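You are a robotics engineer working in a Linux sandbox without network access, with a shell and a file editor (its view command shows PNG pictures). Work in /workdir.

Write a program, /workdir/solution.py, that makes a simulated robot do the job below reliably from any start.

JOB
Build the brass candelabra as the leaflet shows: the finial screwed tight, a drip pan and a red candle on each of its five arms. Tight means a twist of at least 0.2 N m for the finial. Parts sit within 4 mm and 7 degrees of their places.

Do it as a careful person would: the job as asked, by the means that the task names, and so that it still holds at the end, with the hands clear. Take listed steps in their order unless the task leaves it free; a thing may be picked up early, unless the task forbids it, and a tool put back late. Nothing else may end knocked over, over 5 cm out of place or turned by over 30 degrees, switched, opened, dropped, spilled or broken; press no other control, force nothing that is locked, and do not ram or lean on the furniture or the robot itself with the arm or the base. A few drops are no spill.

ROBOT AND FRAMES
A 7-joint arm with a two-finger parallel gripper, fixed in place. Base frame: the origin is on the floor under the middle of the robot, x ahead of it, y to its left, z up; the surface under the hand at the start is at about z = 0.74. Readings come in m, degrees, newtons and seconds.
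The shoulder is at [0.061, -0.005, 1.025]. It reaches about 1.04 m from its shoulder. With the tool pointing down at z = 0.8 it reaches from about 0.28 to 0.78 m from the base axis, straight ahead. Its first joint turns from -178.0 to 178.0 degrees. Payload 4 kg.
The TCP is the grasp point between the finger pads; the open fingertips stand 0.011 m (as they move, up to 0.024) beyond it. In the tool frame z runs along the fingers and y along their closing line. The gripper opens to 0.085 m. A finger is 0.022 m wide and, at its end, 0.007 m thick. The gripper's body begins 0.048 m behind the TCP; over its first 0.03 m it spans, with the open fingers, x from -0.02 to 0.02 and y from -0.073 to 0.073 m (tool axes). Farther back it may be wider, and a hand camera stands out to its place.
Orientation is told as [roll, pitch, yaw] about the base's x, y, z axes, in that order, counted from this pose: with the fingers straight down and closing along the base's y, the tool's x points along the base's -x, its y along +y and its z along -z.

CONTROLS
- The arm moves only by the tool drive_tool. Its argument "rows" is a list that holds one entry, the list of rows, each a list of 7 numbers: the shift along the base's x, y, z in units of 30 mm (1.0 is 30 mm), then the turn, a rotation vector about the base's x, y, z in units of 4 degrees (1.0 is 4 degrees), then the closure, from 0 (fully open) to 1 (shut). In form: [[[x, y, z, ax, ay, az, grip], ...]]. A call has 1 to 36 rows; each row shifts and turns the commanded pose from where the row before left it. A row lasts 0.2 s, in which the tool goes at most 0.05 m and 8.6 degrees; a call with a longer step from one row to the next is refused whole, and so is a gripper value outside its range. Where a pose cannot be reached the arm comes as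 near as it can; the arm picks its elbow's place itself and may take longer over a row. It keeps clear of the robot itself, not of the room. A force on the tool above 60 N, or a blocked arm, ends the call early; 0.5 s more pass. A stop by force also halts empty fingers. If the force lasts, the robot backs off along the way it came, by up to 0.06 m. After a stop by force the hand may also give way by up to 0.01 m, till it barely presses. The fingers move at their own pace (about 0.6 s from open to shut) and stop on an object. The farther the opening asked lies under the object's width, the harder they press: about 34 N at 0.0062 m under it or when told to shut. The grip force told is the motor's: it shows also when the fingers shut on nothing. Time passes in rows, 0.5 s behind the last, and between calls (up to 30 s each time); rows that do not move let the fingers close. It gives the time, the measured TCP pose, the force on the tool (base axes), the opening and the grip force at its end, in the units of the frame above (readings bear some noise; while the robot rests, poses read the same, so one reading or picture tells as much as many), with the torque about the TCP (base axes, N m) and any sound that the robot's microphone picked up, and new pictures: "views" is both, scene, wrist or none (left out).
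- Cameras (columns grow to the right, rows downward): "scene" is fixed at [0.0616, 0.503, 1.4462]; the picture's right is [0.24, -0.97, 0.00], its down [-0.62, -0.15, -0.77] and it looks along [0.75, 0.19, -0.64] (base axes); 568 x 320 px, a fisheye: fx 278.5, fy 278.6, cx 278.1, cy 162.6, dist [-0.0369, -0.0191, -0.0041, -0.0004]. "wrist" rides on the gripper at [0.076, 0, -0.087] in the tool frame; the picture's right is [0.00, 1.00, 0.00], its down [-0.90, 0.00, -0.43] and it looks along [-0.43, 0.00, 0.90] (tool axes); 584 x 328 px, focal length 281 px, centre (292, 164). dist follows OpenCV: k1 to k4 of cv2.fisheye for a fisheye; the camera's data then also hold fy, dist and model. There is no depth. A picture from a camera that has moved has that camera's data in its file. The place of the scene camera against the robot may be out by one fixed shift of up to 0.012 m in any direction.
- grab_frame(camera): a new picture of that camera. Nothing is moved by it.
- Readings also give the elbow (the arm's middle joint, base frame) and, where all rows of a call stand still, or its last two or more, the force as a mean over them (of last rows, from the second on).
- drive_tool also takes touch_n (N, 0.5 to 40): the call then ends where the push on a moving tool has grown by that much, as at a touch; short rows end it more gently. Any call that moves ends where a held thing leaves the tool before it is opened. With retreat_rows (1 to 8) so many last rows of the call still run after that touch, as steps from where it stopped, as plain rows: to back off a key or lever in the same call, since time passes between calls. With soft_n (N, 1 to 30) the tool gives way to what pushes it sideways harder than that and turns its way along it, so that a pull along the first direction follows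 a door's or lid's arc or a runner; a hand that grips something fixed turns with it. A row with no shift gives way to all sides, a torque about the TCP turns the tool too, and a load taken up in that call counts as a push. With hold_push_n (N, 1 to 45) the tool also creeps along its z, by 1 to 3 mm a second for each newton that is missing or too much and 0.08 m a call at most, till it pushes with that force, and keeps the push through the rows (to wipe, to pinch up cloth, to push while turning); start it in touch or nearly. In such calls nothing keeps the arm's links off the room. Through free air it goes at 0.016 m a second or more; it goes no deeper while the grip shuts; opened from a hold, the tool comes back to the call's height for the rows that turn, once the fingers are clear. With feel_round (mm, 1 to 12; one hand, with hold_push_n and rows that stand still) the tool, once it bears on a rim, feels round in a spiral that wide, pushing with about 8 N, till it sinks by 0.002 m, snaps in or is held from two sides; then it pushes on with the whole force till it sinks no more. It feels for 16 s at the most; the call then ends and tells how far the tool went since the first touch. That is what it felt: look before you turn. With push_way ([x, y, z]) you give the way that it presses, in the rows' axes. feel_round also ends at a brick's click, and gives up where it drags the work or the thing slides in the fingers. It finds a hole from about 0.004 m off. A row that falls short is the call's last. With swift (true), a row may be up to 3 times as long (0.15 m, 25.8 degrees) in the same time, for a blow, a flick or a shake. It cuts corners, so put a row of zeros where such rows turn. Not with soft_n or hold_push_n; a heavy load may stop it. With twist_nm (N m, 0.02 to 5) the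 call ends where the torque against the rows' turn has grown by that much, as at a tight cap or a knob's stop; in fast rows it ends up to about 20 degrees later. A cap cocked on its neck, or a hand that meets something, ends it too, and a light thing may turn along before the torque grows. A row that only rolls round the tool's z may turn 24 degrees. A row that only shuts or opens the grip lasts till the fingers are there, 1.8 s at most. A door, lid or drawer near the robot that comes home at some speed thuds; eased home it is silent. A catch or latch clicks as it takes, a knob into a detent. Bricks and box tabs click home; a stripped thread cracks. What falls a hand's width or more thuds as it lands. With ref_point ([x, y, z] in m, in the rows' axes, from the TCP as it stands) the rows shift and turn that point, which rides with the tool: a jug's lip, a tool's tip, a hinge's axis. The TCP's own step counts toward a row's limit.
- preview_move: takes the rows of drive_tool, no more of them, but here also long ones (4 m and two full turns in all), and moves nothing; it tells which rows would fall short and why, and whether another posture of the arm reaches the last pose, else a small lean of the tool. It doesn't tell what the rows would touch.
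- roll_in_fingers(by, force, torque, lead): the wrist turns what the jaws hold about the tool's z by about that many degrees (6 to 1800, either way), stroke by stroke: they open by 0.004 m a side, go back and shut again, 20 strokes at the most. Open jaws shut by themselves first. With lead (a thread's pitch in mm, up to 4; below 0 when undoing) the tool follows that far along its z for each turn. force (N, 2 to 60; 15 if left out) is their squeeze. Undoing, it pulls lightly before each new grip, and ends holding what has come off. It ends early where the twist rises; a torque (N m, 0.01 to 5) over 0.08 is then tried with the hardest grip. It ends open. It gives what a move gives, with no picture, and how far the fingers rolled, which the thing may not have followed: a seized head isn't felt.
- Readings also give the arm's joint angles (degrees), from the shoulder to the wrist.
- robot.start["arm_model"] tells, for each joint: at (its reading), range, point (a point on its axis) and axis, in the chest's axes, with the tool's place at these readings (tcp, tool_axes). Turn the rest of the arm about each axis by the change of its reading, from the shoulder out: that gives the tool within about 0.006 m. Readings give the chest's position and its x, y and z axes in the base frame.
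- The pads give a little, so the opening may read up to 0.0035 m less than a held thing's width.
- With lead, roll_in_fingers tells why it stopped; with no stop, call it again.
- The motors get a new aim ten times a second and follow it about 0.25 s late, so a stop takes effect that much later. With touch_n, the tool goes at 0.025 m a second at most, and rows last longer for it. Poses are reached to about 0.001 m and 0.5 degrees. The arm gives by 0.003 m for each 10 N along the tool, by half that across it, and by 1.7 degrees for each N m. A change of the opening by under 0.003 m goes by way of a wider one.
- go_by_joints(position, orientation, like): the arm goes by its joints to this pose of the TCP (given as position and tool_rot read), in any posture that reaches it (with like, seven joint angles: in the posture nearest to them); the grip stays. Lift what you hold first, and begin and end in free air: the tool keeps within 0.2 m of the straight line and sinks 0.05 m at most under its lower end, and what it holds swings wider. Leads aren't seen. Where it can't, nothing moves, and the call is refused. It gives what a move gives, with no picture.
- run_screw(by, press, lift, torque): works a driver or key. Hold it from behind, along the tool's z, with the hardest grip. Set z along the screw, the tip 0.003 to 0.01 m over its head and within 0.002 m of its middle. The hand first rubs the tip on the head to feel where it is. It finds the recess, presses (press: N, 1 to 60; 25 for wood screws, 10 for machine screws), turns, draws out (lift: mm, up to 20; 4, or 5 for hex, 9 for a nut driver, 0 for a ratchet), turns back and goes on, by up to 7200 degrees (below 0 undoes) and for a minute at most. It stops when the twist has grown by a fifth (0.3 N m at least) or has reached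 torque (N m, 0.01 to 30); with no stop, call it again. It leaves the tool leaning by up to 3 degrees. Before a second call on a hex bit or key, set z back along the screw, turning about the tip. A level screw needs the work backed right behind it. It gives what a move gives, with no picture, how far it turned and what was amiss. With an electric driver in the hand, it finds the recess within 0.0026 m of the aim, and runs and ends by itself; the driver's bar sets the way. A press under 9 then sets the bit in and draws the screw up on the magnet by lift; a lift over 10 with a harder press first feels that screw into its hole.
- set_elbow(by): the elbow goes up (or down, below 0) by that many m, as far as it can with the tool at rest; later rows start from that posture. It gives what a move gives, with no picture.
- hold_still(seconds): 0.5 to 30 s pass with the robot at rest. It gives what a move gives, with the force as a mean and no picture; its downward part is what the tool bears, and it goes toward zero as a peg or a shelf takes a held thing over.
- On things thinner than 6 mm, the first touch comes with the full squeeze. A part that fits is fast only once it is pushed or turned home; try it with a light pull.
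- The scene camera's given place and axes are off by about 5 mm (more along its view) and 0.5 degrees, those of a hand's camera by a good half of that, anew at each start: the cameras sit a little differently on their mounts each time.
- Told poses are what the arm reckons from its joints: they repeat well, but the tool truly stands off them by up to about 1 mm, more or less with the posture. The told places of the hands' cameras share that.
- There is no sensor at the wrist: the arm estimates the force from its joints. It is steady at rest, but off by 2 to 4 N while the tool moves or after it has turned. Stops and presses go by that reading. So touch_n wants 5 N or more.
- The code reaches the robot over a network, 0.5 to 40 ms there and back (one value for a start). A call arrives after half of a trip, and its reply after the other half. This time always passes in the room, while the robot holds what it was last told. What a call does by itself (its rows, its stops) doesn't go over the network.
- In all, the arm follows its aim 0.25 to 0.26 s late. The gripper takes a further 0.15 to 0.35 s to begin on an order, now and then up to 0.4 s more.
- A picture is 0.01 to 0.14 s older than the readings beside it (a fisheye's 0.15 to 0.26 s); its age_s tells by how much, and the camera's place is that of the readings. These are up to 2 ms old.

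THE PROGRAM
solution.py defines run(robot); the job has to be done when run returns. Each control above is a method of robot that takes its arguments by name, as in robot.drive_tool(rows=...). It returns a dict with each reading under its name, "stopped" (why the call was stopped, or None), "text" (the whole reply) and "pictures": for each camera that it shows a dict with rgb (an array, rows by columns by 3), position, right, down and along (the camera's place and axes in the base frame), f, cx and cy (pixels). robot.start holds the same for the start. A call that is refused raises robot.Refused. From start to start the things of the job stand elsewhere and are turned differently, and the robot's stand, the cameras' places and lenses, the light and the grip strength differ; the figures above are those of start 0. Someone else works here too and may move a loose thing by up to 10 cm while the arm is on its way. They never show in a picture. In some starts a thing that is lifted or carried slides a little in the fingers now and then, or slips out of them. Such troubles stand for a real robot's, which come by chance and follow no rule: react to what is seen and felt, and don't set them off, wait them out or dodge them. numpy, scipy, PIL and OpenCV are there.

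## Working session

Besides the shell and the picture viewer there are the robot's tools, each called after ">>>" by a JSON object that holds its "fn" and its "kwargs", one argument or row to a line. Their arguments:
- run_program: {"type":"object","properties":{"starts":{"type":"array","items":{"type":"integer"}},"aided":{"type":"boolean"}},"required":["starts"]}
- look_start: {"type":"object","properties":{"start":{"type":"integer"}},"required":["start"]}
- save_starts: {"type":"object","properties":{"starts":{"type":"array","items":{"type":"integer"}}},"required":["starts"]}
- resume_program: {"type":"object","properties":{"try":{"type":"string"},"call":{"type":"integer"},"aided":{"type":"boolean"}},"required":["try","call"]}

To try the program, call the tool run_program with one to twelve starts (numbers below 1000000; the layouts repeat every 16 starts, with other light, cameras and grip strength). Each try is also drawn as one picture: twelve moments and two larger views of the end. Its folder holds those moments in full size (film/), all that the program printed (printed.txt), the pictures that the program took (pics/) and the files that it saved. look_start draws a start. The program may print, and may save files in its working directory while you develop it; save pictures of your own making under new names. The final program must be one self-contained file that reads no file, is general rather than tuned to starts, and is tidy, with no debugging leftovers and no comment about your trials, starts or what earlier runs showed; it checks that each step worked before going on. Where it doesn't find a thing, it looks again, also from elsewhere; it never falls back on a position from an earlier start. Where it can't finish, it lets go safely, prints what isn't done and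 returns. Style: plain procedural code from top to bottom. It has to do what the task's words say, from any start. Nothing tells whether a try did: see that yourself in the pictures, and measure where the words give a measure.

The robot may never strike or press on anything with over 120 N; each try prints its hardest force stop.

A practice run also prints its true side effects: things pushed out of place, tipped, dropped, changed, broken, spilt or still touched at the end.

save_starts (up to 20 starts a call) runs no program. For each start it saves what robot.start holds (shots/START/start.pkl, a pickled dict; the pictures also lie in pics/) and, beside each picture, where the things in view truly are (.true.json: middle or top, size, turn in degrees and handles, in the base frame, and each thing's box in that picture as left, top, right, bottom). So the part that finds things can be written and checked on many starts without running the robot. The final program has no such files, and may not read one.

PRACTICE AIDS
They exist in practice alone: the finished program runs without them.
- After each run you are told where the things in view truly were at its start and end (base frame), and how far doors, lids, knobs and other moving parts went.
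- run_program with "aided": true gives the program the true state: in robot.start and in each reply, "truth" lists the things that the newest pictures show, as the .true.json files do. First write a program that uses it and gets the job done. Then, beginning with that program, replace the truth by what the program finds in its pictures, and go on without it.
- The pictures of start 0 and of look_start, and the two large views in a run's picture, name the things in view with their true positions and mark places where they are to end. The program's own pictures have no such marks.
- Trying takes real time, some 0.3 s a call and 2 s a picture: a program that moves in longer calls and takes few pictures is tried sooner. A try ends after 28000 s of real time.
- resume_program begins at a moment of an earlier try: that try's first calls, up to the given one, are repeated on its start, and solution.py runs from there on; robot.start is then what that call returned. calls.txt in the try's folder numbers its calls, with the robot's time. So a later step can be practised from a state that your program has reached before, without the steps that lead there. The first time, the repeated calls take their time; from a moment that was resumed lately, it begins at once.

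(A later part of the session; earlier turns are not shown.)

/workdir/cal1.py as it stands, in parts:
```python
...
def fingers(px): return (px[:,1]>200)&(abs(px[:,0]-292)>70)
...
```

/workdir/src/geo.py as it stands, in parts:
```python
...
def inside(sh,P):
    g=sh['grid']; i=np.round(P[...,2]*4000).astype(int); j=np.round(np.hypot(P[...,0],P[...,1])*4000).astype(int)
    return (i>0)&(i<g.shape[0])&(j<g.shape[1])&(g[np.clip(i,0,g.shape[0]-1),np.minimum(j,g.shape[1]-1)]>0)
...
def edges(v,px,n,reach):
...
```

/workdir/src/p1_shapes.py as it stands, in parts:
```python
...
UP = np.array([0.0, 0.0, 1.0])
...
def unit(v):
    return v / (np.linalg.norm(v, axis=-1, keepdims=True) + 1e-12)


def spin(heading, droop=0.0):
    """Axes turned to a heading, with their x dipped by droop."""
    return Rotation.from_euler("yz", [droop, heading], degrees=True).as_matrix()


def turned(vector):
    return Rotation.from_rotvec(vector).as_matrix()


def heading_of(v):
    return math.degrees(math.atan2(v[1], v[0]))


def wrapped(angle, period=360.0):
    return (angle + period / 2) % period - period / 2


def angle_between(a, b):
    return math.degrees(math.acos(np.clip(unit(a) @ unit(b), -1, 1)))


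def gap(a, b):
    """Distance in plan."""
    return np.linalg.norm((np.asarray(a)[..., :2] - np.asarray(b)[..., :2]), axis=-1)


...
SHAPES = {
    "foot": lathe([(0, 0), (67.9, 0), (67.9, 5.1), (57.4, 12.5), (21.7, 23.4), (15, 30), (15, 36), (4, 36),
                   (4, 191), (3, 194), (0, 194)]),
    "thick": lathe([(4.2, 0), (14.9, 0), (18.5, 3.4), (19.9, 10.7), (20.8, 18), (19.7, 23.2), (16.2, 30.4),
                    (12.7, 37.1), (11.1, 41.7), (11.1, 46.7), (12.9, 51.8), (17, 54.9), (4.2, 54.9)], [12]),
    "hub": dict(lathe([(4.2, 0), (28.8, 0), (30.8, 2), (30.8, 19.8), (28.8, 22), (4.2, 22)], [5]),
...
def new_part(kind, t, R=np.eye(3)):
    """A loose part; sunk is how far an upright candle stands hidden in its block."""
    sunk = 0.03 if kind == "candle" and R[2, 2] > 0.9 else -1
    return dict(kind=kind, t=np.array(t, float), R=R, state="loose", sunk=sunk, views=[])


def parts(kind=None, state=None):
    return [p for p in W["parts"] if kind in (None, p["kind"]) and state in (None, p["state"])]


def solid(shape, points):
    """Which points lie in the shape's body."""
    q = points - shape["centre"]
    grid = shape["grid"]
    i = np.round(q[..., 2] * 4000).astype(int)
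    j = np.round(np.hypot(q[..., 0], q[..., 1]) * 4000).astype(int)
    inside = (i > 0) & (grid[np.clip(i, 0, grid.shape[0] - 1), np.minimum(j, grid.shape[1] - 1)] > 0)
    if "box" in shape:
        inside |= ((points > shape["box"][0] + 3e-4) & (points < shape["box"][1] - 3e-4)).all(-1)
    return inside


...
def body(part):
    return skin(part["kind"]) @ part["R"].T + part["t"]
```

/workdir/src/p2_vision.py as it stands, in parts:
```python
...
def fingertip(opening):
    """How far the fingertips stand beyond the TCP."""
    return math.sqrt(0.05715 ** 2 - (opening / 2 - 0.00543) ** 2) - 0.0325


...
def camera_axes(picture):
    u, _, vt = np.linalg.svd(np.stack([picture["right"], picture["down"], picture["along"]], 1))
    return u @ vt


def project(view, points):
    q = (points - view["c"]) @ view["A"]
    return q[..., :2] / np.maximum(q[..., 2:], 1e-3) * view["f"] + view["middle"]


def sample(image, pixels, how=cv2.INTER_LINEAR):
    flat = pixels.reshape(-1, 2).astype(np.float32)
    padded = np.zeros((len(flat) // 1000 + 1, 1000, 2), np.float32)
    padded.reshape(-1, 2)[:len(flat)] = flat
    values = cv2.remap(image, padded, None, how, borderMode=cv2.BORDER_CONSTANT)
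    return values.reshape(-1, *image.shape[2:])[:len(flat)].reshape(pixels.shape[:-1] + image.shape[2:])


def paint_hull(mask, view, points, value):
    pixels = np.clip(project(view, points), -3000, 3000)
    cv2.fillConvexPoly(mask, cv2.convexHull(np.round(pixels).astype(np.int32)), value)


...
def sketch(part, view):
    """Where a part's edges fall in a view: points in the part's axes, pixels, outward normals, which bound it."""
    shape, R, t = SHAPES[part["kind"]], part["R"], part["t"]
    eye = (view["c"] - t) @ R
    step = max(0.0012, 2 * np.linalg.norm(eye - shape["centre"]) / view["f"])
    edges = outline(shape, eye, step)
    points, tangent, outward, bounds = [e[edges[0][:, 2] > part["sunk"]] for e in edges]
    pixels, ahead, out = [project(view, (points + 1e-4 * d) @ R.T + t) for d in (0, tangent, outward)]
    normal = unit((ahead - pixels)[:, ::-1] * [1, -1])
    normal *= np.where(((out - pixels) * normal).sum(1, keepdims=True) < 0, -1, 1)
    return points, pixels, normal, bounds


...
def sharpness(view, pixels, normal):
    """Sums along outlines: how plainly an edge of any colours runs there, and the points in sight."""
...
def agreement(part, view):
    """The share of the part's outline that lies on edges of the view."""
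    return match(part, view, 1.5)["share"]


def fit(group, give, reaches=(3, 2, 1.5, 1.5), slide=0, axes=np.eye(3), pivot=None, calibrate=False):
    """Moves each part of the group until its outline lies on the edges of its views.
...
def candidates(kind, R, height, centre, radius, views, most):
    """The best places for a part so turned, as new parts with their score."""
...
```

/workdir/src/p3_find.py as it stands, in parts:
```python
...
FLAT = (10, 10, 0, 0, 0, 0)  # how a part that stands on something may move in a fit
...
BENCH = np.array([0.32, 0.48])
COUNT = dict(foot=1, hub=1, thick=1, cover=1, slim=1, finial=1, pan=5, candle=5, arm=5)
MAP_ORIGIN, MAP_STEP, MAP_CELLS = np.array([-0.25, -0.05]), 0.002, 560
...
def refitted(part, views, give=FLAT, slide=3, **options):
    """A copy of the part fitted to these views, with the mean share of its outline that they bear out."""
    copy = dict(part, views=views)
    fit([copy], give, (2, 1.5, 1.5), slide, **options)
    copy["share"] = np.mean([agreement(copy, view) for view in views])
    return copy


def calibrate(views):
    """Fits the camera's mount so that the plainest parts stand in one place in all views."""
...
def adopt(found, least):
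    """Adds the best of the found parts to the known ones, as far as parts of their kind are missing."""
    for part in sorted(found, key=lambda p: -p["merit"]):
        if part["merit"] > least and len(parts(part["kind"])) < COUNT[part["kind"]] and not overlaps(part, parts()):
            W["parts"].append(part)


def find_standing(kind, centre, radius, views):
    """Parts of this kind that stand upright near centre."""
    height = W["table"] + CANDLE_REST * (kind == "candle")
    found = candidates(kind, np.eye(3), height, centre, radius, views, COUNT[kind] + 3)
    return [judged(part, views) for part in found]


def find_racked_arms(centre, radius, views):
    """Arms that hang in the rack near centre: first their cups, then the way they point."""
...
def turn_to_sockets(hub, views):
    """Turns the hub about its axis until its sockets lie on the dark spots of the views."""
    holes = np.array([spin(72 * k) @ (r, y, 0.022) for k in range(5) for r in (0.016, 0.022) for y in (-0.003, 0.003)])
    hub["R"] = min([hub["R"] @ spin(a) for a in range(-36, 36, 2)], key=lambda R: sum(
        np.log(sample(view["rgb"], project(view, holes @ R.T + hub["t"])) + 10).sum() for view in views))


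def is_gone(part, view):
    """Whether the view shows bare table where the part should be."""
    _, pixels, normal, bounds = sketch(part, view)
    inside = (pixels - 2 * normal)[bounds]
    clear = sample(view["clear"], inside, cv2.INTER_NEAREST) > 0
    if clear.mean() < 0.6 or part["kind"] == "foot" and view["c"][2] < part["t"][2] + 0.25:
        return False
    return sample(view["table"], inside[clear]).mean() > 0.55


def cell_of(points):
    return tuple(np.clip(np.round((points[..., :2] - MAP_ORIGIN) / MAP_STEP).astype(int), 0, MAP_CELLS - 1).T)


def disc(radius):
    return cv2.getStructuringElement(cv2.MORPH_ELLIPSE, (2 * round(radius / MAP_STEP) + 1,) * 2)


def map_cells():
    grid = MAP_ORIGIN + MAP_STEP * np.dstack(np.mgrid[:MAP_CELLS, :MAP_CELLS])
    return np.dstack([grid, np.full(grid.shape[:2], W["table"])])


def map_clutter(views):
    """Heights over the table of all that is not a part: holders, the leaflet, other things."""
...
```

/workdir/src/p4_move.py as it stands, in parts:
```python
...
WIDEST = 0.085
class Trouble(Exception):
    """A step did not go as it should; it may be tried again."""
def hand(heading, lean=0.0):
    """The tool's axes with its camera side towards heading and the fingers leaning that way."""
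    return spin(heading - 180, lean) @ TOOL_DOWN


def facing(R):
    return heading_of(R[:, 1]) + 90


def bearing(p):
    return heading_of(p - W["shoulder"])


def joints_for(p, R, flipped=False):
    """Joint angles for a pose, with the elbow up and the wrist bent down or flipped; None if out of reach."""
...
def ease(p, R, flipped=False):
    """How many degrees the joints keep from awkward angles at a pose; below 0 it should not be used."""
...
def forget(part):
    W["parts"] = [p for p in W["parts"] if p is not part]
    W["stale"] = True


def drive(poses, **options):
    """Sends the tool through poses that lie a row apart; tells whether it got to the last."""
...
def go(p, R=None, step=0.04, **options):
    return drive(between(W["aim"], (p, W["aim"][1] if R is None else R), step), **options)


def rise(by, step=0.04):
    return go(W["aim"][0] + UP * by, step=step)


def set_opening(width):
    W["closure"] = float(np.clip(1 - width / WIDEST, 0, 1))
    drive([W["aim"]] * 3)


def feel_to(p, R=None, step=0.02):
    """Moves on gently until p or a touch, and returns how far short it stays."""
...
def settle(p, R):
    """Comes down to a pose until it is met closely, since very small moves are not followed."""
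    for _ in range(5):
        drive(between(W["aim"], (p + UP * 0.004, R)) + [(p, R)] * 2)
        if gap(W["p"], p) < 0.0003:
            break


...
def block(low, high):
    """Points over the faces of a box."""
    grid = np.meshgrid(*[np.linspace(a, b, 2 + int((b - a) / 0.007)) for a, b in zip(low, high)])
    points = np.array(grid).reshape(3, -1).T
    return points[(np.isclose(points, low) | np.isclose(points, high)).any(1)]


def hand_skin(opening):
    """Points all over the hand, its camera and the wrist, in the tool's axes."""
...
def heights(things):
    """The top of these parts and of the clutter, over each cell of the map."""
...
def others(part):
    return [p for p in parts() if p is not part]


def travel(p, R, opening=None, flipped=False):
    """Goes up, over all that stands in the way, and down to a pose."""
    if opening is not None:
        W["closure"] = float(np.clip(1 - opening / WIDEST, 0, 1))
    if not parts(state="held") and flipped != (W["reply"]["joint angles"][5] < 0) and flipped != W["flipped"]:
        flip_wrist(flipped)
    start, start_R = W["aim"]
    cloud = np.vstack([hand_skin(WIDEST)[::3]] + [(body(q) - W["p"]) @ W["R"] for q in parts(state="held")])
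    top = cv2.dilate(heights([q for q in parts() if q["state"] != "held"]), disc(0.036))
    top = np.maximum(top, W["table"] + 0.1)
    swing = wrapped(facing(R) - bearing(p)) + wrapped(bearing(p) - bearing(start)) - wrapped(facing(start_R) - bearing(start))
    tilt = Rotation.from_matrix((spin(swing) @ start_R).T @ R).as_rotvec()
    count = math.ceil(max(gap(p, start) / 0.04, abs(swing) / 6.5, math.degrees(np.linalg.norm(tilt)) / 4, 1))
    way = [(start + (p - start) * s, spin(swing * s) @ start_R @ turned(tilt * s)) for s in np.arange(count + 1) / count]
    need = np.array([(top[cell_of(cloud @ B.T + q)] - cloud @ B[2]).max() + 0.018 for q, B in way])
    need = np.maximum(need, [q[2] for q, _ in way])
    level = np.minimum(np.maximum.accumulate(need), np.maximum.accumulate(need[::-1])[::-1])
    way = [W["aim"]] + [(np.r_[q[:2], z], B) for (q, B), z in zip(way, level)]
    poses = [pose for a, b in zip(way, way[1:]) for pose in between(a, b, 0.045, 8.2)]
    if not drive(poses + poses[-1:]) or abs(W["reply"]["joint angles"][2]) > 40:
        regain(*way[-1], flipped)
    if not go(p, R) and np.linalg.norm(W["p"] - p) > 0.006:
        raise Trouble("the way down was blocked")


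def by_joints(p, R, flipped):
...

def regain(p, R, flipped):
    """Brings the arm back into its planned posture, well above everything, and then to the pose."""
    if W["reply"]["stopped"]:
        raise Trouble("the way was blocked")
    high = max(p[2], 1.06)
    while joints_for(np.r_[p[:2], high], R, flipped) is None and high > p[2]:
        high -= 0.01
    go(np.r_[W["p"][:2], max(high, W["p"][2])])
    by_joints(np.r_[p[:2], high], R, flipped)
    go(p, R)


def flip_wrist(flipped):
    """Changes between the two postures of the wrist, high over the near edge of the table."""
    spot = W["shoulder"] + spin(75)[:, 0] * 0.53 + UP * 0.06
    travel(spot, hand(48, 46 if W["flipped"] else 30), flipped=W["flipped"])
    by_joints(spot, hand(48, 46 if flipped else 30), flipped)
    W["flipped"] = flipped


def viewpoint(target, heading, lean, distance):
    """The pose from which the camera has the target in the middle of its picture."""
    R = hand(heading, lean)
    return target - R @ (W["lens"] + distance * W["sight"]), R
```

```bash
cd /workdir; python - <<'E'
s=open('src/p4_move.py').read()
s=s.replace('''    if not parts(state="held") and flipped != (W["reply"]["joint angles"][5] < 0) and flipped != W["flipped"]:
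        flip_wrist(flipped)
''','''    if flipped is not None and flipped != W["flipped"]:
        flip_wrist(flipped)
''').replace("def travel(p, R, opening=None, flipped=False):","def travel(p, R, opening=None, flipped=None):")
s=s.replace('''    if not drive(poses + poses[-1:]) or abs(W["reply"]["joint angles"][2]) > 40:
        regain(*way[-1], flipped)
''','''    arrived, like = drive(poses), joints_for(*way[-1], W["flipped"])
    if not arrived or like is not None and abs(like - W["reply"]["joint angles"]).max() > 70:
        regain(*way[-1])
''')
s=s.replace("def regain(p, R, flipped):","def regain(p, R):").replace("R, flipped) is None and high","R, W[\"flipped\"]) is None and high").replace("by_joints(np.r_[p[:2], high], R, flipped)","by_joints(np.r_[p[:2], high], R, W[\"flipped\"])")
s=s.replace(''', flipped=W["flipped"])
    by_joints(spot''',''')
    by_joints(spot''')
open('src/p4_move.py','w').write(s)
s=open('src/p1_shapes.py').read()
s=s.replace('''    """A loose part; sunk is how far an upright candle stands hidden in its block."""
    sunk = 0.03 if kind == "candle" and R[2, 2] > 0.9 else -1
    return dict(kind=kind, t=np.array(t, float), R=R, state="loose", sunk=sunk, views=[])
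''','''    """A loose part; hidden is the stretch of its height that does not show, as of a candle in its block."""
    hidden = (-1, 0.03) if kind == "candle" and R[2, 2] > 0.9 else (0, 0)
    return dict(kind=kind, t=np.array(t, float), R=R, state="loose", hidden=hidden, views=[])
''')
s=s.replace('''def solid(shape''','''def the(kind):
    return parts(kind)[0]


def solid(shape''')
open('src/p1_shapes.py','w').write(s)
s=open('src/p2_vision.py').read()
s=s.replace('''    points, tangent, outward, bounds = [e[edges[0][:, 2] > part["sunk"]] for e in edges]
''','''    shown = (edges[0][:, 2] <= part["hidden"][0]) | (edges[0][:, 2] >= part["hidden"][1])
    points, tangent, outward, bounds = [e[shown] for e in edges]
''')
open('src/p2_vision.py','w').write(s)
s=open('src/p3_find.py').read()
s=s.replace('''    if clear.mean() < 0.6 or part["kind"] == "foot" and view["c"][2] < part["t"][2] + 0.25:
        return False
    return sample(view["table"], inside[clear]).mean() > 0.55
''','''    return clear.mean() > 0.6 and sample(view["table"], inside[clear]).mean() > 0.45
''')
open('src/p3_find.py','w').write(s)
E
cat > src/p5_grip.py <<'E'


# ---------------------------------------------------------------- surveying

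# the point looked at, and the hand's heading, lean and distance
SURVEY = [((0.48, 0.42), 40, 40, 0.45), ((0.40, 0.33), 40, 25, 0.43), ((0.27, 0.43), -5, 25, 0.36),
          ((0.27, 0.45), 60, 0, 0.38), ((0.22, 0.47), 65, 25, 0.43), ((0.10, 0.70), 80, 38, 0.44),
          ((0.27, 0.43), 125, 25, 0.36)]
WIDER_SURVEY = [((0.55, 0.28), 20, 30, 0.40), ((0.45, 0.55), 45, 40, 0.40), ((0.25, 0.68), 70, 40, 0.40),
                ((0.08, 0.55), 90, 25, 0.42)]


def look_from(places):
    views = []
    for spot, heading, lean, distance in places:
        p, R = viewpoint(np.r_[spot, W["table"]], heading, lean, distance)
        p[2] = max([p[2]] + [body(part)[:, 2].max() + 0.05 for part in parts(state="mounted")])
        travel(p, R, WIDEST, False)
        views.append(look())
    return views


def missing():
    return [kind for kind in COUNT if len(parts(kind)) < COUNT[kind]]


def find_loose(views):
    W["parts"] = parts(state="mounted")
    found = [p for kind in missing() if kind != "arm" for p in find_standing(kind, BENCH, 0.45, views)]
    if "arm" in missing():
        found += find_racked_arms(BENCH, 0.55, views)
    adopt(found, 0.45)


def survey():
    """Looks over the table and finds all parts that are not mounted; looks again if one is missing or has moved."""
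    for _ in range(3):
        views = look_from(SURVEY)
        if not W["calibrated"]:
            calibrate(views)
        find_loose(views)
        if missing():
            views += look_from(WIDER_SURVEY)
            find_loose(views)
        if not any(is_gone(part, view) for part in parts(state="loose") for view in views):
            break
    for hub in parts("hub", "loose"):
        turn_to_sockets(hub, hub["views"])
    if not W["calibrated"]:
        fit(parts(), FLAT, (1.5, 1.5), calibrate=True)
    if len(parts("arm", "loose")) == 5:
        W["rack"] = np.mean([arm["t"] for arm in parts("arm")], axis=0)
    map_clutter(views)
    W["calibrated"], W["stale"] = len(missing()) < 3, False


def watch(view):
    """Notes whether a loose part has left its place."""
    W["stale"] |= any(is_gone(part, view) for part in parts(state="loose"))


# ---------------------------------------------------------------- gripping

# width, height of the fingers' lowest corner, height of the hold, and the leans of the hand that will do
GRIPS = dict(foot=(0.008, 0.155, 0.17, (25, 15)), thick=(0.0416, 0.009, 0.018, (25,)),
             hub=(0.0616, 0.004, 0.012, (25, 20)), cover=(0.0516, 0.0015, 0.006, (15, 20, 25)),
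             slim=(0.0256, 0.018, 0.029, (20, 10, 30)), finial=(0.0264, 0.003, 0.009, (0,)),
             pan=(0.055, 0.0015, 0.007, (25, 20, 30)), candle=(0.0188, 0.068, 0.085, (30, 35)))
PLAY = 0.015  # how much wider than a part the fingers open
ARM_LEAN, ARM_WIDTH = 50, 0.0119


def tcp_for(corner, R, width):
    """Where the TCP is when the lowest corner of the fingers is at this point."""
    return corner + R @ (0.011, 0, -fingertip(width))


def grip_pose(kind, t, heading, lean):
    """The pose of the tool that holds an upright part with its axis in the middle of the pads."""
    width, low, hold, _ = GRIPS[kind]
    slope, up = math.tan(math.radians(lean)) + 1e-6, hold - low
    ahead = (min(up / slope, 0.022 / math.cos(math.radians(lean)) - up * slope) - up * slope) / 2
    R = hand(heading, lean)
    return tcp_for(t + spin(heading) @ (-ahead, 0, low), R, width), R


def arm_grip_pose(arm):
    R = arm["R"] @ hand(0, ARM_LEAN)
    return tcp_for(arm["t"] + arm["R"] @ (0.005, 0, 0.002), R, ARM_WIDTH), R


def margins(things):
    """Height maps of these parts and the clutter, widened by growing margins."""
    top = heights(things)
    return [(margin, cv2.dilate(top, disc(margin)) + 0.002) for margin in (0.004, 0.008, 0.012, 0.018)]


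def room_for(points, maps):
    """The widest margin that these points keep, also on their way up."""
    cells = cell_of(points)
    return max([0] + [margin for margin, top in maps if (points[:, 2] > top[cells]).all()])


def best_grip(kind, t, things, leans=None, headings=None):
    """The heading and lean that leave the hand most room round a part at t, and that room."""
    maps, cloud, best = margins(things), hand_skin(GRIPS[kind][0] + PLAY), (-np.inf, 0, 0, -1)
    for rank, lean in enumerate(leans or GRIPS[kind][3]):
        for heading in bearing(t) + np.arange(-150, 151, 10) if headings is None else headings:
            p, R = grip_pose(kind, t, heading, lean)
            comfort = min(ease(p, R), ease(p + UP * 0.11, R))
            if comfort > 0:
                room = room_for(cloud @ R.T + p, maps)
                score = 1000 * room + min(comfort, 25) / 8 - abs(wrapped(heading - bearing(t))) / 50 - rank
                best = max(best, (score + 20 * (room > 0), heading, lean, room))
    return best[1:]


def plan_pick(part, things):
    heading, lean, room = best_grip(part["kind"], part["t"], things)
    return heading, lean, room if room_for(body(part) + UP * 0.045, margins(things)[:1]) else 0


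def confirm(part, give=FLAT):
    """Looks at a part from close by and takes over its place."""
    view = look()
    watch(view)
    seen = refitted(part, [view], give, 8)
    if W["stale"] or seen["share"] < 0.4:
        W["stale"] = True
        raise Trouble(f"things are no longer as they were round the {part['kind']}")
    part.update(seen)
    return view


def close_on(part, p, R, width):
    """Goes down round the part and grips it."""
    go(np.r_[p[:2], min(W["aim"][0][2], p[2] + 0.03)], R)
    if feel_to(p, R) > 0.003:
        W["stale"] = True
        raise Trouble(f"the fingers met something on their way to the {part['kind']}")
    set_opening(0)
    if not width - 0.0055 < W["opening"] < width + 0.003:
        W["stale"] = True
        set_opening(min(max(width, W["opening"]) + PLAY, WIDEST))
        raise Trouble(f"the fingers did not close on the {part['kind']} as they should")
    offset = (part["t"] - W["p"]) @ W["R"] * [1, 0, 1]
    part.update(state="held", hold=(W["R"].T @ part["R"], offset), hidden=(0, 0), width=W["opening"])
    note(W["reply"])


def pick(part):
    """Takes up a part that stands upright."""
    kind = part["kind"]
    heading, lean, room = plan_pick(part, others(part))
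    if room <= 0:
        raise Trouble(f"there is no room to grip the {kind}")
    p, R = grip_pose(kind, part["t"], heading, lean)
    travel(p + UP * 0.075, R, GRIPS[kind][0] + PLAY, False)
    view = confirm(part)
    if kind == "hub":
        turn_to_sockets(part, [view])
        part.update(refitted(part, [view], (5, 5, 0, 0, 0, 5)))
    close_on(part, *grip_pose(kind, part["t"], heading, lean), GRIPS[kind][0])
    part["lean"] = lean
    rise(0.035, 0.012)


def pick_arm(arm):
    """Takes an arm by its root block, levels it so that its peg is free, and draws it out of the rack."""
    p, R = arm_grip_pose(arm)
    travel(p + UP * 0.07, R, 0.034, True)
    confirm(arm, (5, 5, 0.2, 0, 0.2, 3))
    close_on(arm, *arm_grip_pose(arm), ARM_WIDTH)
    level = spin(heading_of(arm["R"][:, 0]), 0.5)
    peg = np.array([-0.0015, 0, -0.008])
    p, R = pose_for(arm, level, peg, arm["t"] + arm["R"] @ peg)
    go(p + UP * 0.002, R)
    rise(0.026, 0.004)


def pose_for(part, R, point, target):
    """The pose of the tool that turns the held part to R and brings this point of it to target."""
    tool = R @ part["hold"][0].T
    return target - R @ point - tool @ part["hold"][1], tool


def upright(part, heading, axis=UP):
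    """The held part's axes when it is set along axis and the hand faces heading."""
    R = spin(heading - facing(W["R"])) @ part["R"]
    across = np.cross(R[:, 2], axis)
    return turned(unit(across) * math.radians(angle_between(R[:, 2], axis))) @ R


def release(part, state, width=None):
    part["state"] = state
    set_opening(min(width or W["opening"] + PLAY, WIDEST))


def study_hold(part, view):
    """Finds in the view how the part sits in the fingers, and masks it for what is looked for next."""
    axes, kind = W["R"], part["kind"]
    pivot = W["p"] + axes[:, 2] * (fingertip(W["opening"]) - 0.012)
    slender = kind in ("arm", "candle")
    best = refitted(part, [view], (1, 1, 0.1, 1, 1, 1) if slender else FLAT, 3, pivot=pivot)
    shifts = np.mgrid[-15:16, 0:1, -15:16].reshape(3, -1).T / 1000
    guesses = []
    for pitch in range(-40, 41, 4):
        turn = turned(axes[:, 1] * math.radians(pitch))
        guess = dict(part, R=turn @ part["R"], t=pivot + turn @ (part["t"] - pivot))
        points, _, normal, _ = [e[::2] for e in sketch(guess, view)]
        score, count = sharpness(view, project(view, (guess["t"] + shifts @ axes.T)[:, None] + points @ guess["R"].T), normal)
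        score = score / np.maximum(count, 0.6 * len(points)) - 2 * np.linalg.norm(shifts, axis=1) - abs(pitch) / 1000
        guesses.append((score.max(), dict(guess, t=guess["t"] + axes @ shifts[score.argmax()])))
    for _, guess in sorted(guesses, key=lambda g: -g[0])[:4]:
        guess = refitted(guess, [view], (2, 0.3, 2, 0.2, 3, 0.2), 0, axes=axes, pivot=pivot)
        if guess["share"] > best["share"] + (0.08 if "slid" not in best else 0):
            best = dict(guess, slid=True)
    part.update(R=best["R"], t=best["t"], share=best["share"], hold=(axes.T @ best["R"], (best["t"] - W["p"]) @ axes))
    hidden = np.zeros_like(view["clear"])
    paint_hull(hidden, view, body(part), 1)
    view["clear"] = view["clear"] * (1 - cv2.dilate(hidden, np.ones((7, 7), np.uint8)))


def room_below(top, level):
    """The distance from each cell to the nearest thing that is higher than level."""
    return cv2.distanceTransform(np.uint8(top <= W["table"] + level), cv2.DIST_L2, 5) * MAP_STEP


def put_down(part):
    """Stands the held part on a free spot away from the candelabra."""
    cells, things = map_cells(), others(part)
    room = np.minimum(room_below(heights(things), -0.01), 0.075)
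    reach = gap(cells, W["shoulder"])
    fits = (reach > 0.38) & (reach < 0.63) & np.all([gap(cells, foot["t"]) > 0.2 for foot in parts("foot")], axis=0)
    spot = cells.reshape(-1, 3)[np.argmax(fits + 10 * room - gap(cells, part["t"]))]
    heading = best_grip(part["kind"], spot, things, [part["lean"]])[0]
    p, R = pose_for(part, upright(part, heading), np.zeros(3), spot)
    travel(p + UP * 0.02, R)
    feel_to(p)
    release(part, "loose")
    rise(0.075)
    part["t"], part["R"] = np.r_[part["t"][:2], W["table"]], spin(heading_of(part["R"][:, 0]))
    confirm(part)
E
cat > src/p6_job.py <<'E'


# ---------------------------------------------------------------- building

ROD_TOP = 0.194
SEATS = dict(thick=0.036, hub=0.091, cover=0.1245, slim=0.1355, finial=0.1805)  # heights over the table
SOCKET = np.array([0.0197, 0, 0.022])  # an arm's place in the hub's axes
PEG_TIP = np.array([-0.0015, 0, -0.02])
CUP_RIM, PAN_SEAT, CANDLE_SEAT = 0.0312, 0.0061, 0.009


def entry_heading():
    """The way that the socket points which takes the next arm."""
    return bearing(the("foot")["t"]) - 18


def shift_candelabra(by):
    for part in parts(state="mounted"):
        part["t"] = part["t"] + by


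def find_rod(view):
    """Takes over the foot's place from the view; searches for it if it has been moved."""
    foot = the("foot")
    seen = refitted(foot, [view], FLAT, 5)
    if seen["share"] < 0.4:
        found = [refitted(dict(foot, t=c["t"]), [view]) for c in candidates("foot", np.eye(3), W["table"], foot["t"], 0.13, [view], 3)]
        seen = max(found + [seen], key=lambda p: p["share"])
    if seen["share"] < 0.4:
        raise Trouble("the foot is not to be seen")
    W["stale"] |= gap(seen["t"], foot["t"]) > 0.01
    shift_candelabra(seen["t"] - foot["t"])
    foot["t"] = seen["t"]


def show(part, p, R, back, aside=0.0):
    """Holds the part a little before its place, so that one picture has both, and sees how it sits in the fingers."""
    travel(p + spin(facing(R)) @ (-back, aside, 0), R)
    view = look()
    study_hold(part, view)
    watch(view)
    return view


def enter(p, R, depth, push, spiral):
    """From just above p, where the part meets its opening, goes in by depth; feels round if it bears on the rim."""
    settle(p + UP * 0.003, R)
    feel_to(p - UP * depth, R, 0.003)
    if W["p"][2] < p[2] - depth + 0.0015:
        return True
    drive([W["aim"]] * 2, hold_push_n=push, feel_round=spiral, push_way=[0, 0, -1])
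    W["aim"] = W["p"], W["R"]
    return W["p"][2] < p[2] - depth + 0.0015


def verify(part, R, t, give=(3, 3, 0, 0, 0, 0)):
    """Looks whether the part that was let go sits in its place."""
    view = look()
    watch(view)
    part.update(R=R, t=t)
    seen = refitted(part, [view], give)
    if seen["share"] < 0.25 or np.linalg.norm(seen["t"] - t) > 0.005:
        forget(part)
        raise Trouble(f"the {part['kind']} is not in its place")
    return seen


def onto_rod(part, depth):
    """Brings the held part over the rod and threads it on by depth."""
    kind, foot = part["kind"], the("foot")
    headings = [bearing(foot["t"])]
    if kind == "hub":
        wanted = facing(W["R"]) + entry_heading() - heading_of(part["R"][:, 0])
        headings = [headings[0] + wrapped(wanted - headings[0], 72)]
    for _ in range(3):
        p, R = pose_for(part, upright(part, headings[0]), np.zeros(3), foot["t"] + UP * (ROD_TOP + 0.02))
        find_rod(show(part, p, R, 0.09))
        p, R = pose_for(part, upright(part, headings[0]), np.zeros(3), foot["t"] + UP * ROD_TOP)
        go(p + UP * 0.02, R)
        if enter(p, R, depth, 8, 4):
            return
        rise(0.02)
    raise Trouble(f"the {kind} does not go onto the rod")


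def stack(part):
    """Threads the held part onto the rod and lowers it to its seat."""
    kind, foot = part["kind"], the("foot")
    onto_rod(part, 0.008)
    seat = foot["t"] + UP * SEATS[kind]
    above = 0.004 if kind == "thick" else 0.001
    if feel_to(*pose_for(part, part["R"], np.zeros(3), seat + UP * above)) > 0.008:
        raise Trouble(f"the {kind} sticks on the rod")
    heading = heading_of(part["R"][:, 0])
    release(part, "mounted")
    rise(max(0.07, foot["t"][2] + ROD_TOP + 0.03 - W["p"][2]))
    verify(part, spin(heading), seat)
    foot.update(state="mounted", hidden=(0.024, SEATS[kind] + SHAPES[kind]["profile"][:, 1].max()))


def screw_on(finial):
    """Sets the finial on the rod's thread and rolls it in the fingers until it is tight."""
    foot = the("foot")
    onto_rod(finial, 0.004)
    finial["state"] = "mounted"
    for _ in range(6):
        reply = note(W["robot"].roll_in_fingers(by=720, force=15, torque=0.3, lead=1.25))
        if reply["stopped"]:
            break
    W["aim"] = W["p"], W["R"]
    release(finial, "mounted", 0.045)
    rise(0.04)
    verify(finial, np.eye(3), foot["t"] + UP * SEATS["finial"])
    W["tight"] = "torque asked for" in (reply["stopped"] or "")


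def arm_place(hub, heading):
    """The axes and origin of the arm in the socket that points nearest to heading."""
    R = min([hub["R"] @ spin(72 * k) for k in range(5)], key=lambda R: abs(wrapped(heading_of(R[:, 0]) - heading)))
    return R, hub["t"] + R @ SOCKET


def turn_about_rod(angle, up=0.0):
    """Swings the tool about the rod."""
    (p, R), centre = W["aim"], the("foot")["t"]
    steps = np.linspace(0, 1, 2 + int(abs(angle) / 6))[1:]
    drive([(centre + spin(angle * s) @ (p - centre) + UP * up * s, spin(angle * s) @ R) for s in steps])


def seat_arms(hub):
    for arm in parts("arm", "mounted"):
        R, t = arm_place(hub, heading_of(arm["R"][:, 0]))
        arm.update(R=R @ spin(0, 1.5), t=t)


def find_hub(view):
    hub = the("hub")
    hub.update(refitted(hub, [view], (1, 1, 0.1, 1, 1, 5), 3, pivot=hub["t"] + UP * 0.011))
    seat_arms(hub)


def plug_in(arm):
    """Plugs the held arm into the free socket, and by it turns the hub on for the next."""
    hub = the("hub")
    for attempt in range(4):
        if attempt == 3:
            raise Trouble("an arm does not go into its socket")
        R, t = arm_place(hub, entry_heading())
        p, tool = pose_for(arm, R, np.zeros(3), t)
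        view = show(arm, p + UP * 0.115, tool, 0.11, 0.06)
        find_rod(view)
        find_hub(view)
        R, t = arm_place(hub, entry_heading())
        p, tool = pose_for(arm, R, PEG_TIP, t + R @ (PEG_TIP * [1, 1, 0]))
        settle(p + UP * 0.095, tool)
        feel_to(p + UP * 0.007)
        if enter(p, tool, 0.006, 5, 3):
            p, tool = pose_for(arm, R, np.zeros(3), t + UP * 0.001)
            if feel_to(p, tool) < 0.004:
                break
        rise(0.11, 0.015)
    last = len(parts("arm", "mounted")) == 4
    heading = heading_of(R[:, 0])
    angle = wrapped(W["final heading"] - heading, 72) if last else entry_heading() - 72 - heading
    turn_about_rod(angle)
    for part in [hub] + parts("arm", "mounted"):
        part["R"] = spin(angle) @ part["R"]
    release(arm, "mounted", 0.017)
    rise(0.025)
    turn_about_rod(-angle, 0.03)
    rise(0.06)
    set_opening(0.07)
    view = look()
    seat_arms(hub)
    find_hub(view)


def find_cup(arm, view):
    arm.update(refitted(arm, [view], (0.3, 0.3, 0.05, 0, 0.5, 3), 4))
    if arm["share"] < 0.3:
        raise Trouble("a cup is not to be seen")


def cup_point(arm, height):
    return arm["t"] + arm["R"] @ (SHAPES["arm"]["centre"] + UP * height)


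def study_cups():
    """Measures the mounted arms from three sides."""
    foot, views = the("foot"), []
    for turn, lean in ((-30, 35), (0, 45), (30, 35)):
        travel(*viewpoint(foot["t"] + UP * 0.125, bearing(foot["t"]) + turn, lean, 0.29), WIDEST, False)
        views.append(look())
    find_rod(views[1])
    spins = [[dict(arm, R=spin(a) @ arm["R"], t=foot["t"] + spin(a) @ (arm["t"] - foot["t"])) for arm in parts("arm", "mounted")]
             for a in np.arange(-36, 36, 0.75)]
    best = max(spins, key=lambda arms: sum(sharpness(view, *sketch(arm, view)[1:3])[0] for arm in arms for view in views[1:2]))
    for arm, guess in zip(parts("arm", "mounted"), best):
        arm.update(refitted(guess, views, (1, 1, 0.5, 1, 2, 3), 3))


def onto_cup(part):
    """Sets the held pan over, or the held candle into, the next cup that has none."""
    kind = part["kind"]
    free = [arm for arm in parts("arm", "mounted") if kind not in arm]
    arm = max(free, key=lambda arm: gap(cup_point(arm, 0), W["shoulder"]))
    seat = PAN_SEAT if kind == "pan" else CANDLE_SEAT
    things = [p for p in others(part) if p is not arm and p is not arm.get("pan")]
    heading = best_grip(kind, cup_point(arm, seat), things, [part["lean"]])[0]
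    for attempt in range(4):
        if attempt == 3:
            raise Trouble(f"a {kind} does not go onto its cup")
        p, R = pose_for(part, upright(part, heading), np.zeros(3), cup_point(arm, CUP_RIM))
        find_cup(arm, show(part, p + UP * 0.025, R, 0.055, 0 if kind == "pan" else 0.03))
        p, R = pose_for(part, upright(part, heading, arm["R"][:, 2]), np.zeros(3), cup_point(arm, CUP_RIM))
        go(p + UP * 0.025, R)
        if enter(p, R, 0.006, 5, 3):
            if feel_to(*pose_for(part, part["R"], np.zeros(3), cup_point(arm, seat + 0.001))) < 0.004:
                break
        rise(0.03, 0.015)
    release(part, "mounted")
    rise(0.06)
    part["hidden"] = (-1, 0.025) if kind == "candle" else (0, 0)
    verify(part, arm["R"], cup_point(arm, seat), (3, 3, 0, 2, 2, 0))
    arm[kind] = part


def clear_sweep():
    """Moves the foot if the arms, as they go round, would meet something, or if it stands out of easy reach."""
    foot, cells = the("foot"), map_cells()
    top, reach = heights([p for p in parts(state="loose") if p is not foot]), gap(cells, W["shoulder"])
    slack = np.min([room_below(top, 0.058) - 0.132, room_below(top, 0.098) - 0.147, 0.66 - reach, reach - 0.5], axis=0)
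    if slack[cell_of(foot["t"])] >= 0:
        return
    floor, spots = room_below(top, -0.01), cells[gap(cells, foot["t"]) < 0.13]
    way = np.min([floor[cell_of(foot["t"] + (spots - foot["t"]) * s)] for s in (0.4, 0.7, 1)], axis=0)
    score = np.minimum(slack[cell_of(spots)], 0.008) + 3 * np.minimum(way - 0.075, 0) - 0.1 * gap(spots, foot["t"])
    spot = spots[score.argmax()]
    if gap(spot, foot["t"]) < 0.005:
        return
    heading, lean, _ = best_grip("foot", foot["t"], [p for p in parts(state="loose") if p is not foot])
    p, R = grip_pose("foot", foot["t"], heading, lean)
    travel(p + spin(heading) @ (-0.06, 0, 0.07), R, 0.04, False)
    find_rod(look())
    p, R = grip_pose("foot", foot["t"], heading, lean)
    go(p + UP * 0.07)
    feel_to(p)
    set_opening(0)
    by = spot - foot["t"]
    rise(0.012, 0.004)
    go(W["aim"][0] + by, step=0.008)
    rise(-0.012, 0.003)
    set_opening(0.04)
    shift_candelabra(by)
    go(p + by + UP * 0.07)
    go(p + by + spin(heading) @ (-0.06, 0, 0.07))
    find_rod(look())


def plan_arms():
    """Chooses how the arms will stand at the end, and returns the loose parts that they would shut in."""
    foot, plans = the("foot"), []
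    near = [p for p in parts(state="loose") if p["kind"] != "arm" and gap(p["t"], foot["t"]) < 0.22]
    for heading in entry_heading() + np.arange(-36, 36, 6):
        hub = dict(the("hub"), R=spin(heading))
        arms = [new_part("arm", *arm_place(hub, heading + 72 * k)[::-1]) for k in range(5)]
        pans = [new_part("pan", cup_point(arm, PAN_SEAT)) for arm in arms]
        rooms = [plan_pick(p, others(p) + arms + (pans if p["kind"] in ("pan", "candle") else []))[2] for p in near]
        shut_in = [p for p, room in zip(near, rooms) if room < 0.008]
        plans.append((sum(5 if p["kind"] == "candle" else 1 for p in shut_in) - sum(rooms), heading, shut_in))
    _, W["final heading"], shut_in = min(plans, key=lambda plan: plan[0])
    return [p for p in shut_in if p["kind"] != "candle"]


def next_part(kind):
    loose = parts(kind, "loose")
    if not loose:
        W["stale"] = True
        raise Trouble(f"no loose {kind} is to be seen")
    if kind == "arm":
        return max(loose, key=lambda arm: gap(arm["t"], W["rack"]) - 0.05 * gap(arm["t"], the("foot")["t"]))
    return max(loose, key=lambda part: min(plan_pick(part, others(part))[2], 0.012) - 0.001 * gap(part["t"], the("foot")["t"]))


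def mount_next(kind):
    """Fetches one more part of this kind and mounts it."""
    if not parts(state="held"):
        if W["stale"]:
            survey()
        if not parts("foot"):
            W["stale"] = True
            raise Trouble("the foot is not to be seen")
        the("foot")["state"] = "mounted"
        if kind in ("thick", "arm"):
            clear_sweep()
        if kind == "arm" and not parts("arm", "mounted"):
            for part in plan_arms():
                pick(part)
                put_down(part)
        if kind == "pan" and not parts("pan", "mounted"):
            study_cups()
        (pick_arm if kind == "arm" else pick)(next_part(kind))
    part = parts(state="held")[0]
    dict(arm=plug_in, finial=screw_on, pan=onto_cup, candle=onto_cup).get(kind, stack)(part)


def run(robot):
    picture = robot.start["pictures"]["wrist"]
    W.update(robot=robot, parts=[], skins={}, fix=np.zeros(6), table=0.74, tone=None, closure=0.0, flipped=False,
             calibrated=False, stale=True, tight=False, clutter=np.zeros((MAP_CELLS, MAP_CELLS), np.float32))
    note(robot.start)
    W["aim"] = W["p"], W["R"]
    W["shoulder"] = np.array(robot.start["chest position"]) + np.array(robot.start["arm_model"]["point"][0]) * [1, 1, 0]
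    W["mount"] = (picture["position"] - W["p"]) @ camera_axes(picture)
    W["lens"], W["sight"] = (picture["position"] - W["p"]) @ W["R"], picture["along"] @ W["R"]
    go(np.r_[W["p"][:2], max(W["p"][2], 1.07)])
    for kind in ("thick", "hub", "arm", "cover", "slim", "finial", "pan", "candle"):
        troubles = 0
        while len(parts(kind, "mounted")) < COUNT[kind]:
            try:
                mount_next(kind)
            except Trouble as trouble:
                print("Trouble:", trouble)
                troubles += 1
                if troubles > 2:
                    return
    rise(0.05)
E
cat > src/z_debug.py <<'E'


# ---- development wrappers
import pickle, time, functools
np.set_printoptions(precision=1, suppress=True, linewidth=200)
LOG = open('log.txt', 'w'); D = dict(n=0, depth=0, t0=time.time())
NAMES = dict(foot='foot', thick='thick', hub='socket hub', cover='cover', slim='slim', finial='finial', pan='pan', candle='dinner candle', arm='candelabra arm')
CENTRE = dict(foot=(0,0,.097), thick=(0,0,.0275), hub=(0,0,.011), cover=(0,0,.0055), slim=(0,0,.0225), finial=(0,0,.021), pan=(0,0,.0053), candle=(0,0,.055), arm=(.0575,0,-.006))
def log(*a):
    print(f"{W['reply']['time_s']:6.1f}" if 'reply' in W else '', ' ' * D['depth'], *a, file=LOG, flush=True)
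def vs_truth(p):
    c = p['t'] + p['R'] @ CENTRE[p['kind']]
    T = [t for t in D.get('truth') or [] if NAMES[p['kind']] in t['name']]
    if not T: return 'no truth'
    t = min(T, key=lambda t: np.linalg.norm(c - t['centre']))
    return f"err {(c - t['centre']) * 1000} tilt {angle_between(p['R'][:, 2], UP):.1f}/{t['tilt']} yaw {heading_of(p['R'][:, 0]):.1f}/{t['yaw']}"
def brief(x):
    if isinstance(x, dict): return x.get('kind', 'view')
    if isinstance(x, np.ndarray): return str(x * 1000) if x.ndim == 1 else f'h{facing(x):.0f}/l{angle_between(x[:, 2], -UP):.0f}'
    if isinstance(x, (list, tuple)): return '[' + ','.join(brief(y) for y in x[:5]) + ']'
    return f'{x:.4g}' if isinstance(x, float) else str(x)
def traced(name, after=None, enter=True):
    f = globals()[name]
    def g(*a, **k):
        if enter: log('>', name, *[brief(x) for x in a])
        D['depth'] += 1; D.setdefault('stack', []).append(name)
        try: r = f(*a, **k)
        except Trouble as e:
            log('!!', name, e); raise
        finally: D['depth'] -= 1; D['stack'].pop()
        if after: log('<', name, after(r, *a))
        return r
    globals()[name] = g
_note = note
def note(r):
    if r is not W.get('reply'):
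        D['calls'] = D.get('calls', 0) + 1
        extra = [l for l in r['text'].split('\n') if any(w in l for w in ('heard', 'stopped', 'went since', 'rolled', 'short'))]
        W['reply'] = r
        if extra: log('   #', D['calls'] - 1, ' | '.join(extra)[:200], 'F', r['force'], 'w', r['grip_width'])
    return _note(r)
_look = look
def look():
    v = _look(); D['n'] += 1; D['truth'] = W['reply'].get('truth'); name = f"{D['n']:03d}_{'_'.join(D['stack'][-2:])}"
    slim = lambda p: {k: x for k, x in p.items() if k not in ('views', 'pan', 'candle')}
    pickle.dump(dict(pic=W['reply']['pictures']['wrist'], p=W['p'], R=W['R'], w=W['opening'], truth=D['truth'], parts=[slim(p) for p in parts()],
                     W={k: W[k] for k in ('fix', 'table', 'tone', 'mount', 'shoulder', 'closure')}), open(name + '.pkl', 'wb'))
    log('look', name, 'call', D['calls'] - 1, 'q', np.array(W['reply']['joint angles']).round().astype(int)); return v
err = lambda p: f"miss {(W['p'] - p) * 1000} F {W['reply']['force']}"
for n in ('mount_next', 'pick', 'pick_arm', 'put_down', 'stack', 'screw_on', 'plug_in', 'onto_cup', 'clear_sweep', 'regain', 'flip_wrist'): traced(n)
traced('survey', lambda r: f"fix {W['fix'][:3] * 1000} {np.degrees(W['fix'][3:]) * 10} table {W['table']:.4f} missing {missing()}")
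traced('study_cups', lambda r: ' '.join(f"{a['share']:.2f} {vs_truth(a)};" for a in parts('arm', 'mounted')))
traced('plan_arms', lambda r: f"{W['final heading']:.0f} {brief(r)}", False)
traced('travel', None); traced('show', None, False)
traced('confirm', lambda r, p, *a: f"{p['share']:.2f} {vs_truth(p)}", False)
traced('close_on', lambda r, p, q, *a: f"w {W['opening']} {err(q)}", False)
traced('study_hold', lambda r, p, v: f"{p['share']:.2f} {vs_truth(p)} hold {p['hold'][1] * 1000} w {W['opening']}", False)
traced('find_rod', lambda r, v: f"{the('foot')['t'] * 1000} {agreement(the('foot'), v):.2f} {vs_truth(the('foot'))}", False)
traced('find_hub', lambda r, v: f"{the('hub')['share']:.2f} off rod {(the('hub')['t'] - the('foot')['t']) * 1000} {vs_truth(the('hub'))}", False)
traced('find_cup', lambda r, a, v: f"{a['share']:.2f} cup {cup_point(a, CUP_RIM) * 1000} {vs_truth(a)}", False)
traced('verify', lambda r, p, *a: f"{r['share']:.2f} {(r['t'] - p['t']) * 1000} {vs_truth(r)}", False)
traced('enter', lambda r, p, *a: f"{r} {err(p)}", False)
traced('settle', lambda r, p, *a: err(p), False)
traced('feel_to', lambda r, p, *a: err(p), False)
_watch = watch
def watch(view):
    gone = [(p['kind'], p['t']) for p in parts(state='loose') if is_gone(p, view)]
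    if gone: log('GONE', gone)
    _watch(view)
_run = run
def run(robot):
    D['stack'] = []
    _run(robot); log('end; real', round(time.time() - D['t0']), 'cpu', round(time.process_time()))
    print('mounted', len(parts(state='mounted')), 'tight', W['tight'], 'time', W['reply']['time_s'])
E
cat > mk.sh <<'E'
cd /workdir; if [ "$1" = final ]; then cat src/p[0-9]*.py > solution.py; else cat src/p[0-9]*.py src/z_debug.py > solution.py; fi; python -m py_compile solution.py && wc -l solution.py
E
sh mk.sh; python -m pyflakes solution.py 2>&1 | head
```

```text
1418 solution.py
python3.13: No module named pyflakes
```

>>> {"fn": "run_program", "kwargs": {
  "starts": [0,11],
  "aided": true
}}

```text
start 0: the program ran to its end; ended at 949 s after 463 calls; force stops 0; side effects: none; picture: runs/012_start0/film.png
truly, at the start (base frame, m): candelabra foot middle [0.303, 0.576, 0.837], turned -55.0 degrees; thick baluster middle [0.188, 0.428, 0.767], turned -45.0 degrees; five socket hub middle [0.134, 0.475, 0.751], turned -66.0 degrees; hub cover middle [0.232, 0.335, 0.745], turned -24.0 degrees; slim baluster middle [0.275, 0.446, 0.762], turned -39.0 degrees; candelabra arm middle [0.054, 0.802, 0.791], turned 46.0 degrees; drip pan middle [0.401, 0.487, 0.745], turned -68.0 degrees; dinner candle middle [0.489, 0.453, 0.803], turned -36.0 degrees; candelabra arm middle [0.088, 0.769, 0.791], turned 46.0 degrees; drip pan middle [0.455, 0.367, 0.745], turned -60.0 degrees; dinner candle middle [0.528, 0.426, 0.803], turned -36.0 degrees; candelabra arm middle [0.122, 0.737, 0.791], turned 46.0 degrees; drip pan middle [0.539, 0.275, 0.745], turned -63.0 degrees; dinner candle middle [0.566, 0.398, 0.803], turned -36.0 degrees; candelabra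 arm middle [0.155, 0.704, 0.791], turned 46.0 degrees; drip pan middle [0.31, 0.288, 0.745], turned -46.0 degrees
truly, at the end (base frame, m): candelabra foot middle [0.303, 0.576, 0.837], turned -55.0 degrees; five socket hub middle [0.303, 0.576, 0.842], turned -128.0 degrees; hub cover middle [0.303, 0.576, 0.87], turned -136.0 degrees; slim baluster middle [0.303, 0.576, 0.898], turned -67.0 degrees; candelabra arm middle [0.23, 0.602, 0.846], turned 161.0 degrees; drip pan middle [0.307, 0.7, 0.864], turned 159.0 degrees; dinner candle middle [0.227, 0.615, 0.749], turned 0.0 degrees; candelabra arm middle [0.346, 0.511, 0.847], turned -56.0 degrees; drip pan middle [0.422, 0.611, 0.864], turned -72.0 degrees; dinner candle middle [0.416, 0.536, 0.749], turned 160.0 degrees; candelabra arm middle [0.377, 0.598, 0.847], turned 16.0 degrees; drip pan middle [0.372, 0.473, 0.864], turned -56.0 degrees; dinner candle middle [0.168, 0.469, 0.749], turned -13.0 degrees; candelabra arm middle [0.255, 0.514, 0.847], turned -128.0 degrees; drip pan middle [0.186, 0.618, 0.864], turned -62.0 degrees; dinner candle middle [0.372, 0.474, 0.92], turned 76.0 degrees
mounted 21 tight True time 949.3

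start 11: the program ran to its end; ended at 1030 s after 517 calls; force stops 0; side effects: none; picture: runs/012_start11/film.png
truly, at the start (base frame, m): candelabra foot middle [0.342, 0.562, 0.837], turned -46.0 degrees; thick baluster middle [0.212, 0.594, 0.767], turned -56.0 degrees; five socket hub middle [0.187, 0.469, 0.751], turned -51.0 degrees; hub cover middle [0.244, 0.371, 0.745], turned -33.0 degrees; slim baluster middle [0.259, 0.447, 0.762], turned -35.0 degrees; candelabra arm middle [-0.001, 0.746, 0.791], turned 48.0 degrees; drip pan middle [0.366, 0.378, 0.745], turned -36.0 degrees; dinner candle middle [0.455, 0.504, 0.803], turned -39.0 degrees; candelabra arm middle [0.034, 0.714, 0.791], turned 48.0 degrees; drip pan middle [0.482, 0.327, 0.745], turned -55.0 degrees; dinner candle middle [0.491, 0.474, 0.803], turned -39.0 degrees; candelabra arm middle [0.068, 0.682, 0.791], turned 48.0 degrees; drip pan middle [0.636, 0.309, 0.745], turned -45.0 degrees; dinner candle middle [0.528, 0.445, 0.803], turned -39.0 degrees; candelabra arm middle [0.103, 0.651, 0.791], turned 48.0 degrees; drip pan middle [0.296, 0.304, 0.745], turned -48.0 degrees
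truly, at the end (base frame, m): candelabra foot middle [0.315, 0.595, 0.837], turned -44.0 degrees; five socket hub middle [0.315, 0.595, 0.842], turned -90.0 degrees; hub cover middle [0.315, 0.595, 0.87], turned -146.0 degrees; slim baluster middle [0.315, 0.596, 0.898], turned 25.0 degrees; candelabra arm middle [0.24, 0.573, 0.847], turned -163.0 degrees; drip pan middle [0.387, 0.695, 0.864], turned -103.0 degrees; dinner candle middle [0.243, 0.695, 0.92], turned -66.0 degrees; candelabra arm middle [0.388, 0.571, 0.847], turned -18.0 degrees; drip pan middle [0.431, 0.557, 0.864], turned -76.0 degrees; dinner candle middle [0.387, 0.695, 0.92], turned 58.0 degrees; candelabra arm middle [0.36, 0.658, 0.847], turned 54.0 degrees; drip pan middle [0.314, 0.473, 0.864], turned -23.0 degrees; dinner candle middle [0.431, 0.557, 0.92], turned 53.0 degrees; candelabra arm middle [0.314, 0.518, 0.847], turned -90.0 degrees; drip pan middle [0.243, 0.695, 0.864], turned -105.0 degrees; dinner candle middle [0.196, 0.559, 0.92], turned 97.0 degrees
Trouble: the fingers did not close on the cover as they should
mounted 21 tight True time 1029.5
```

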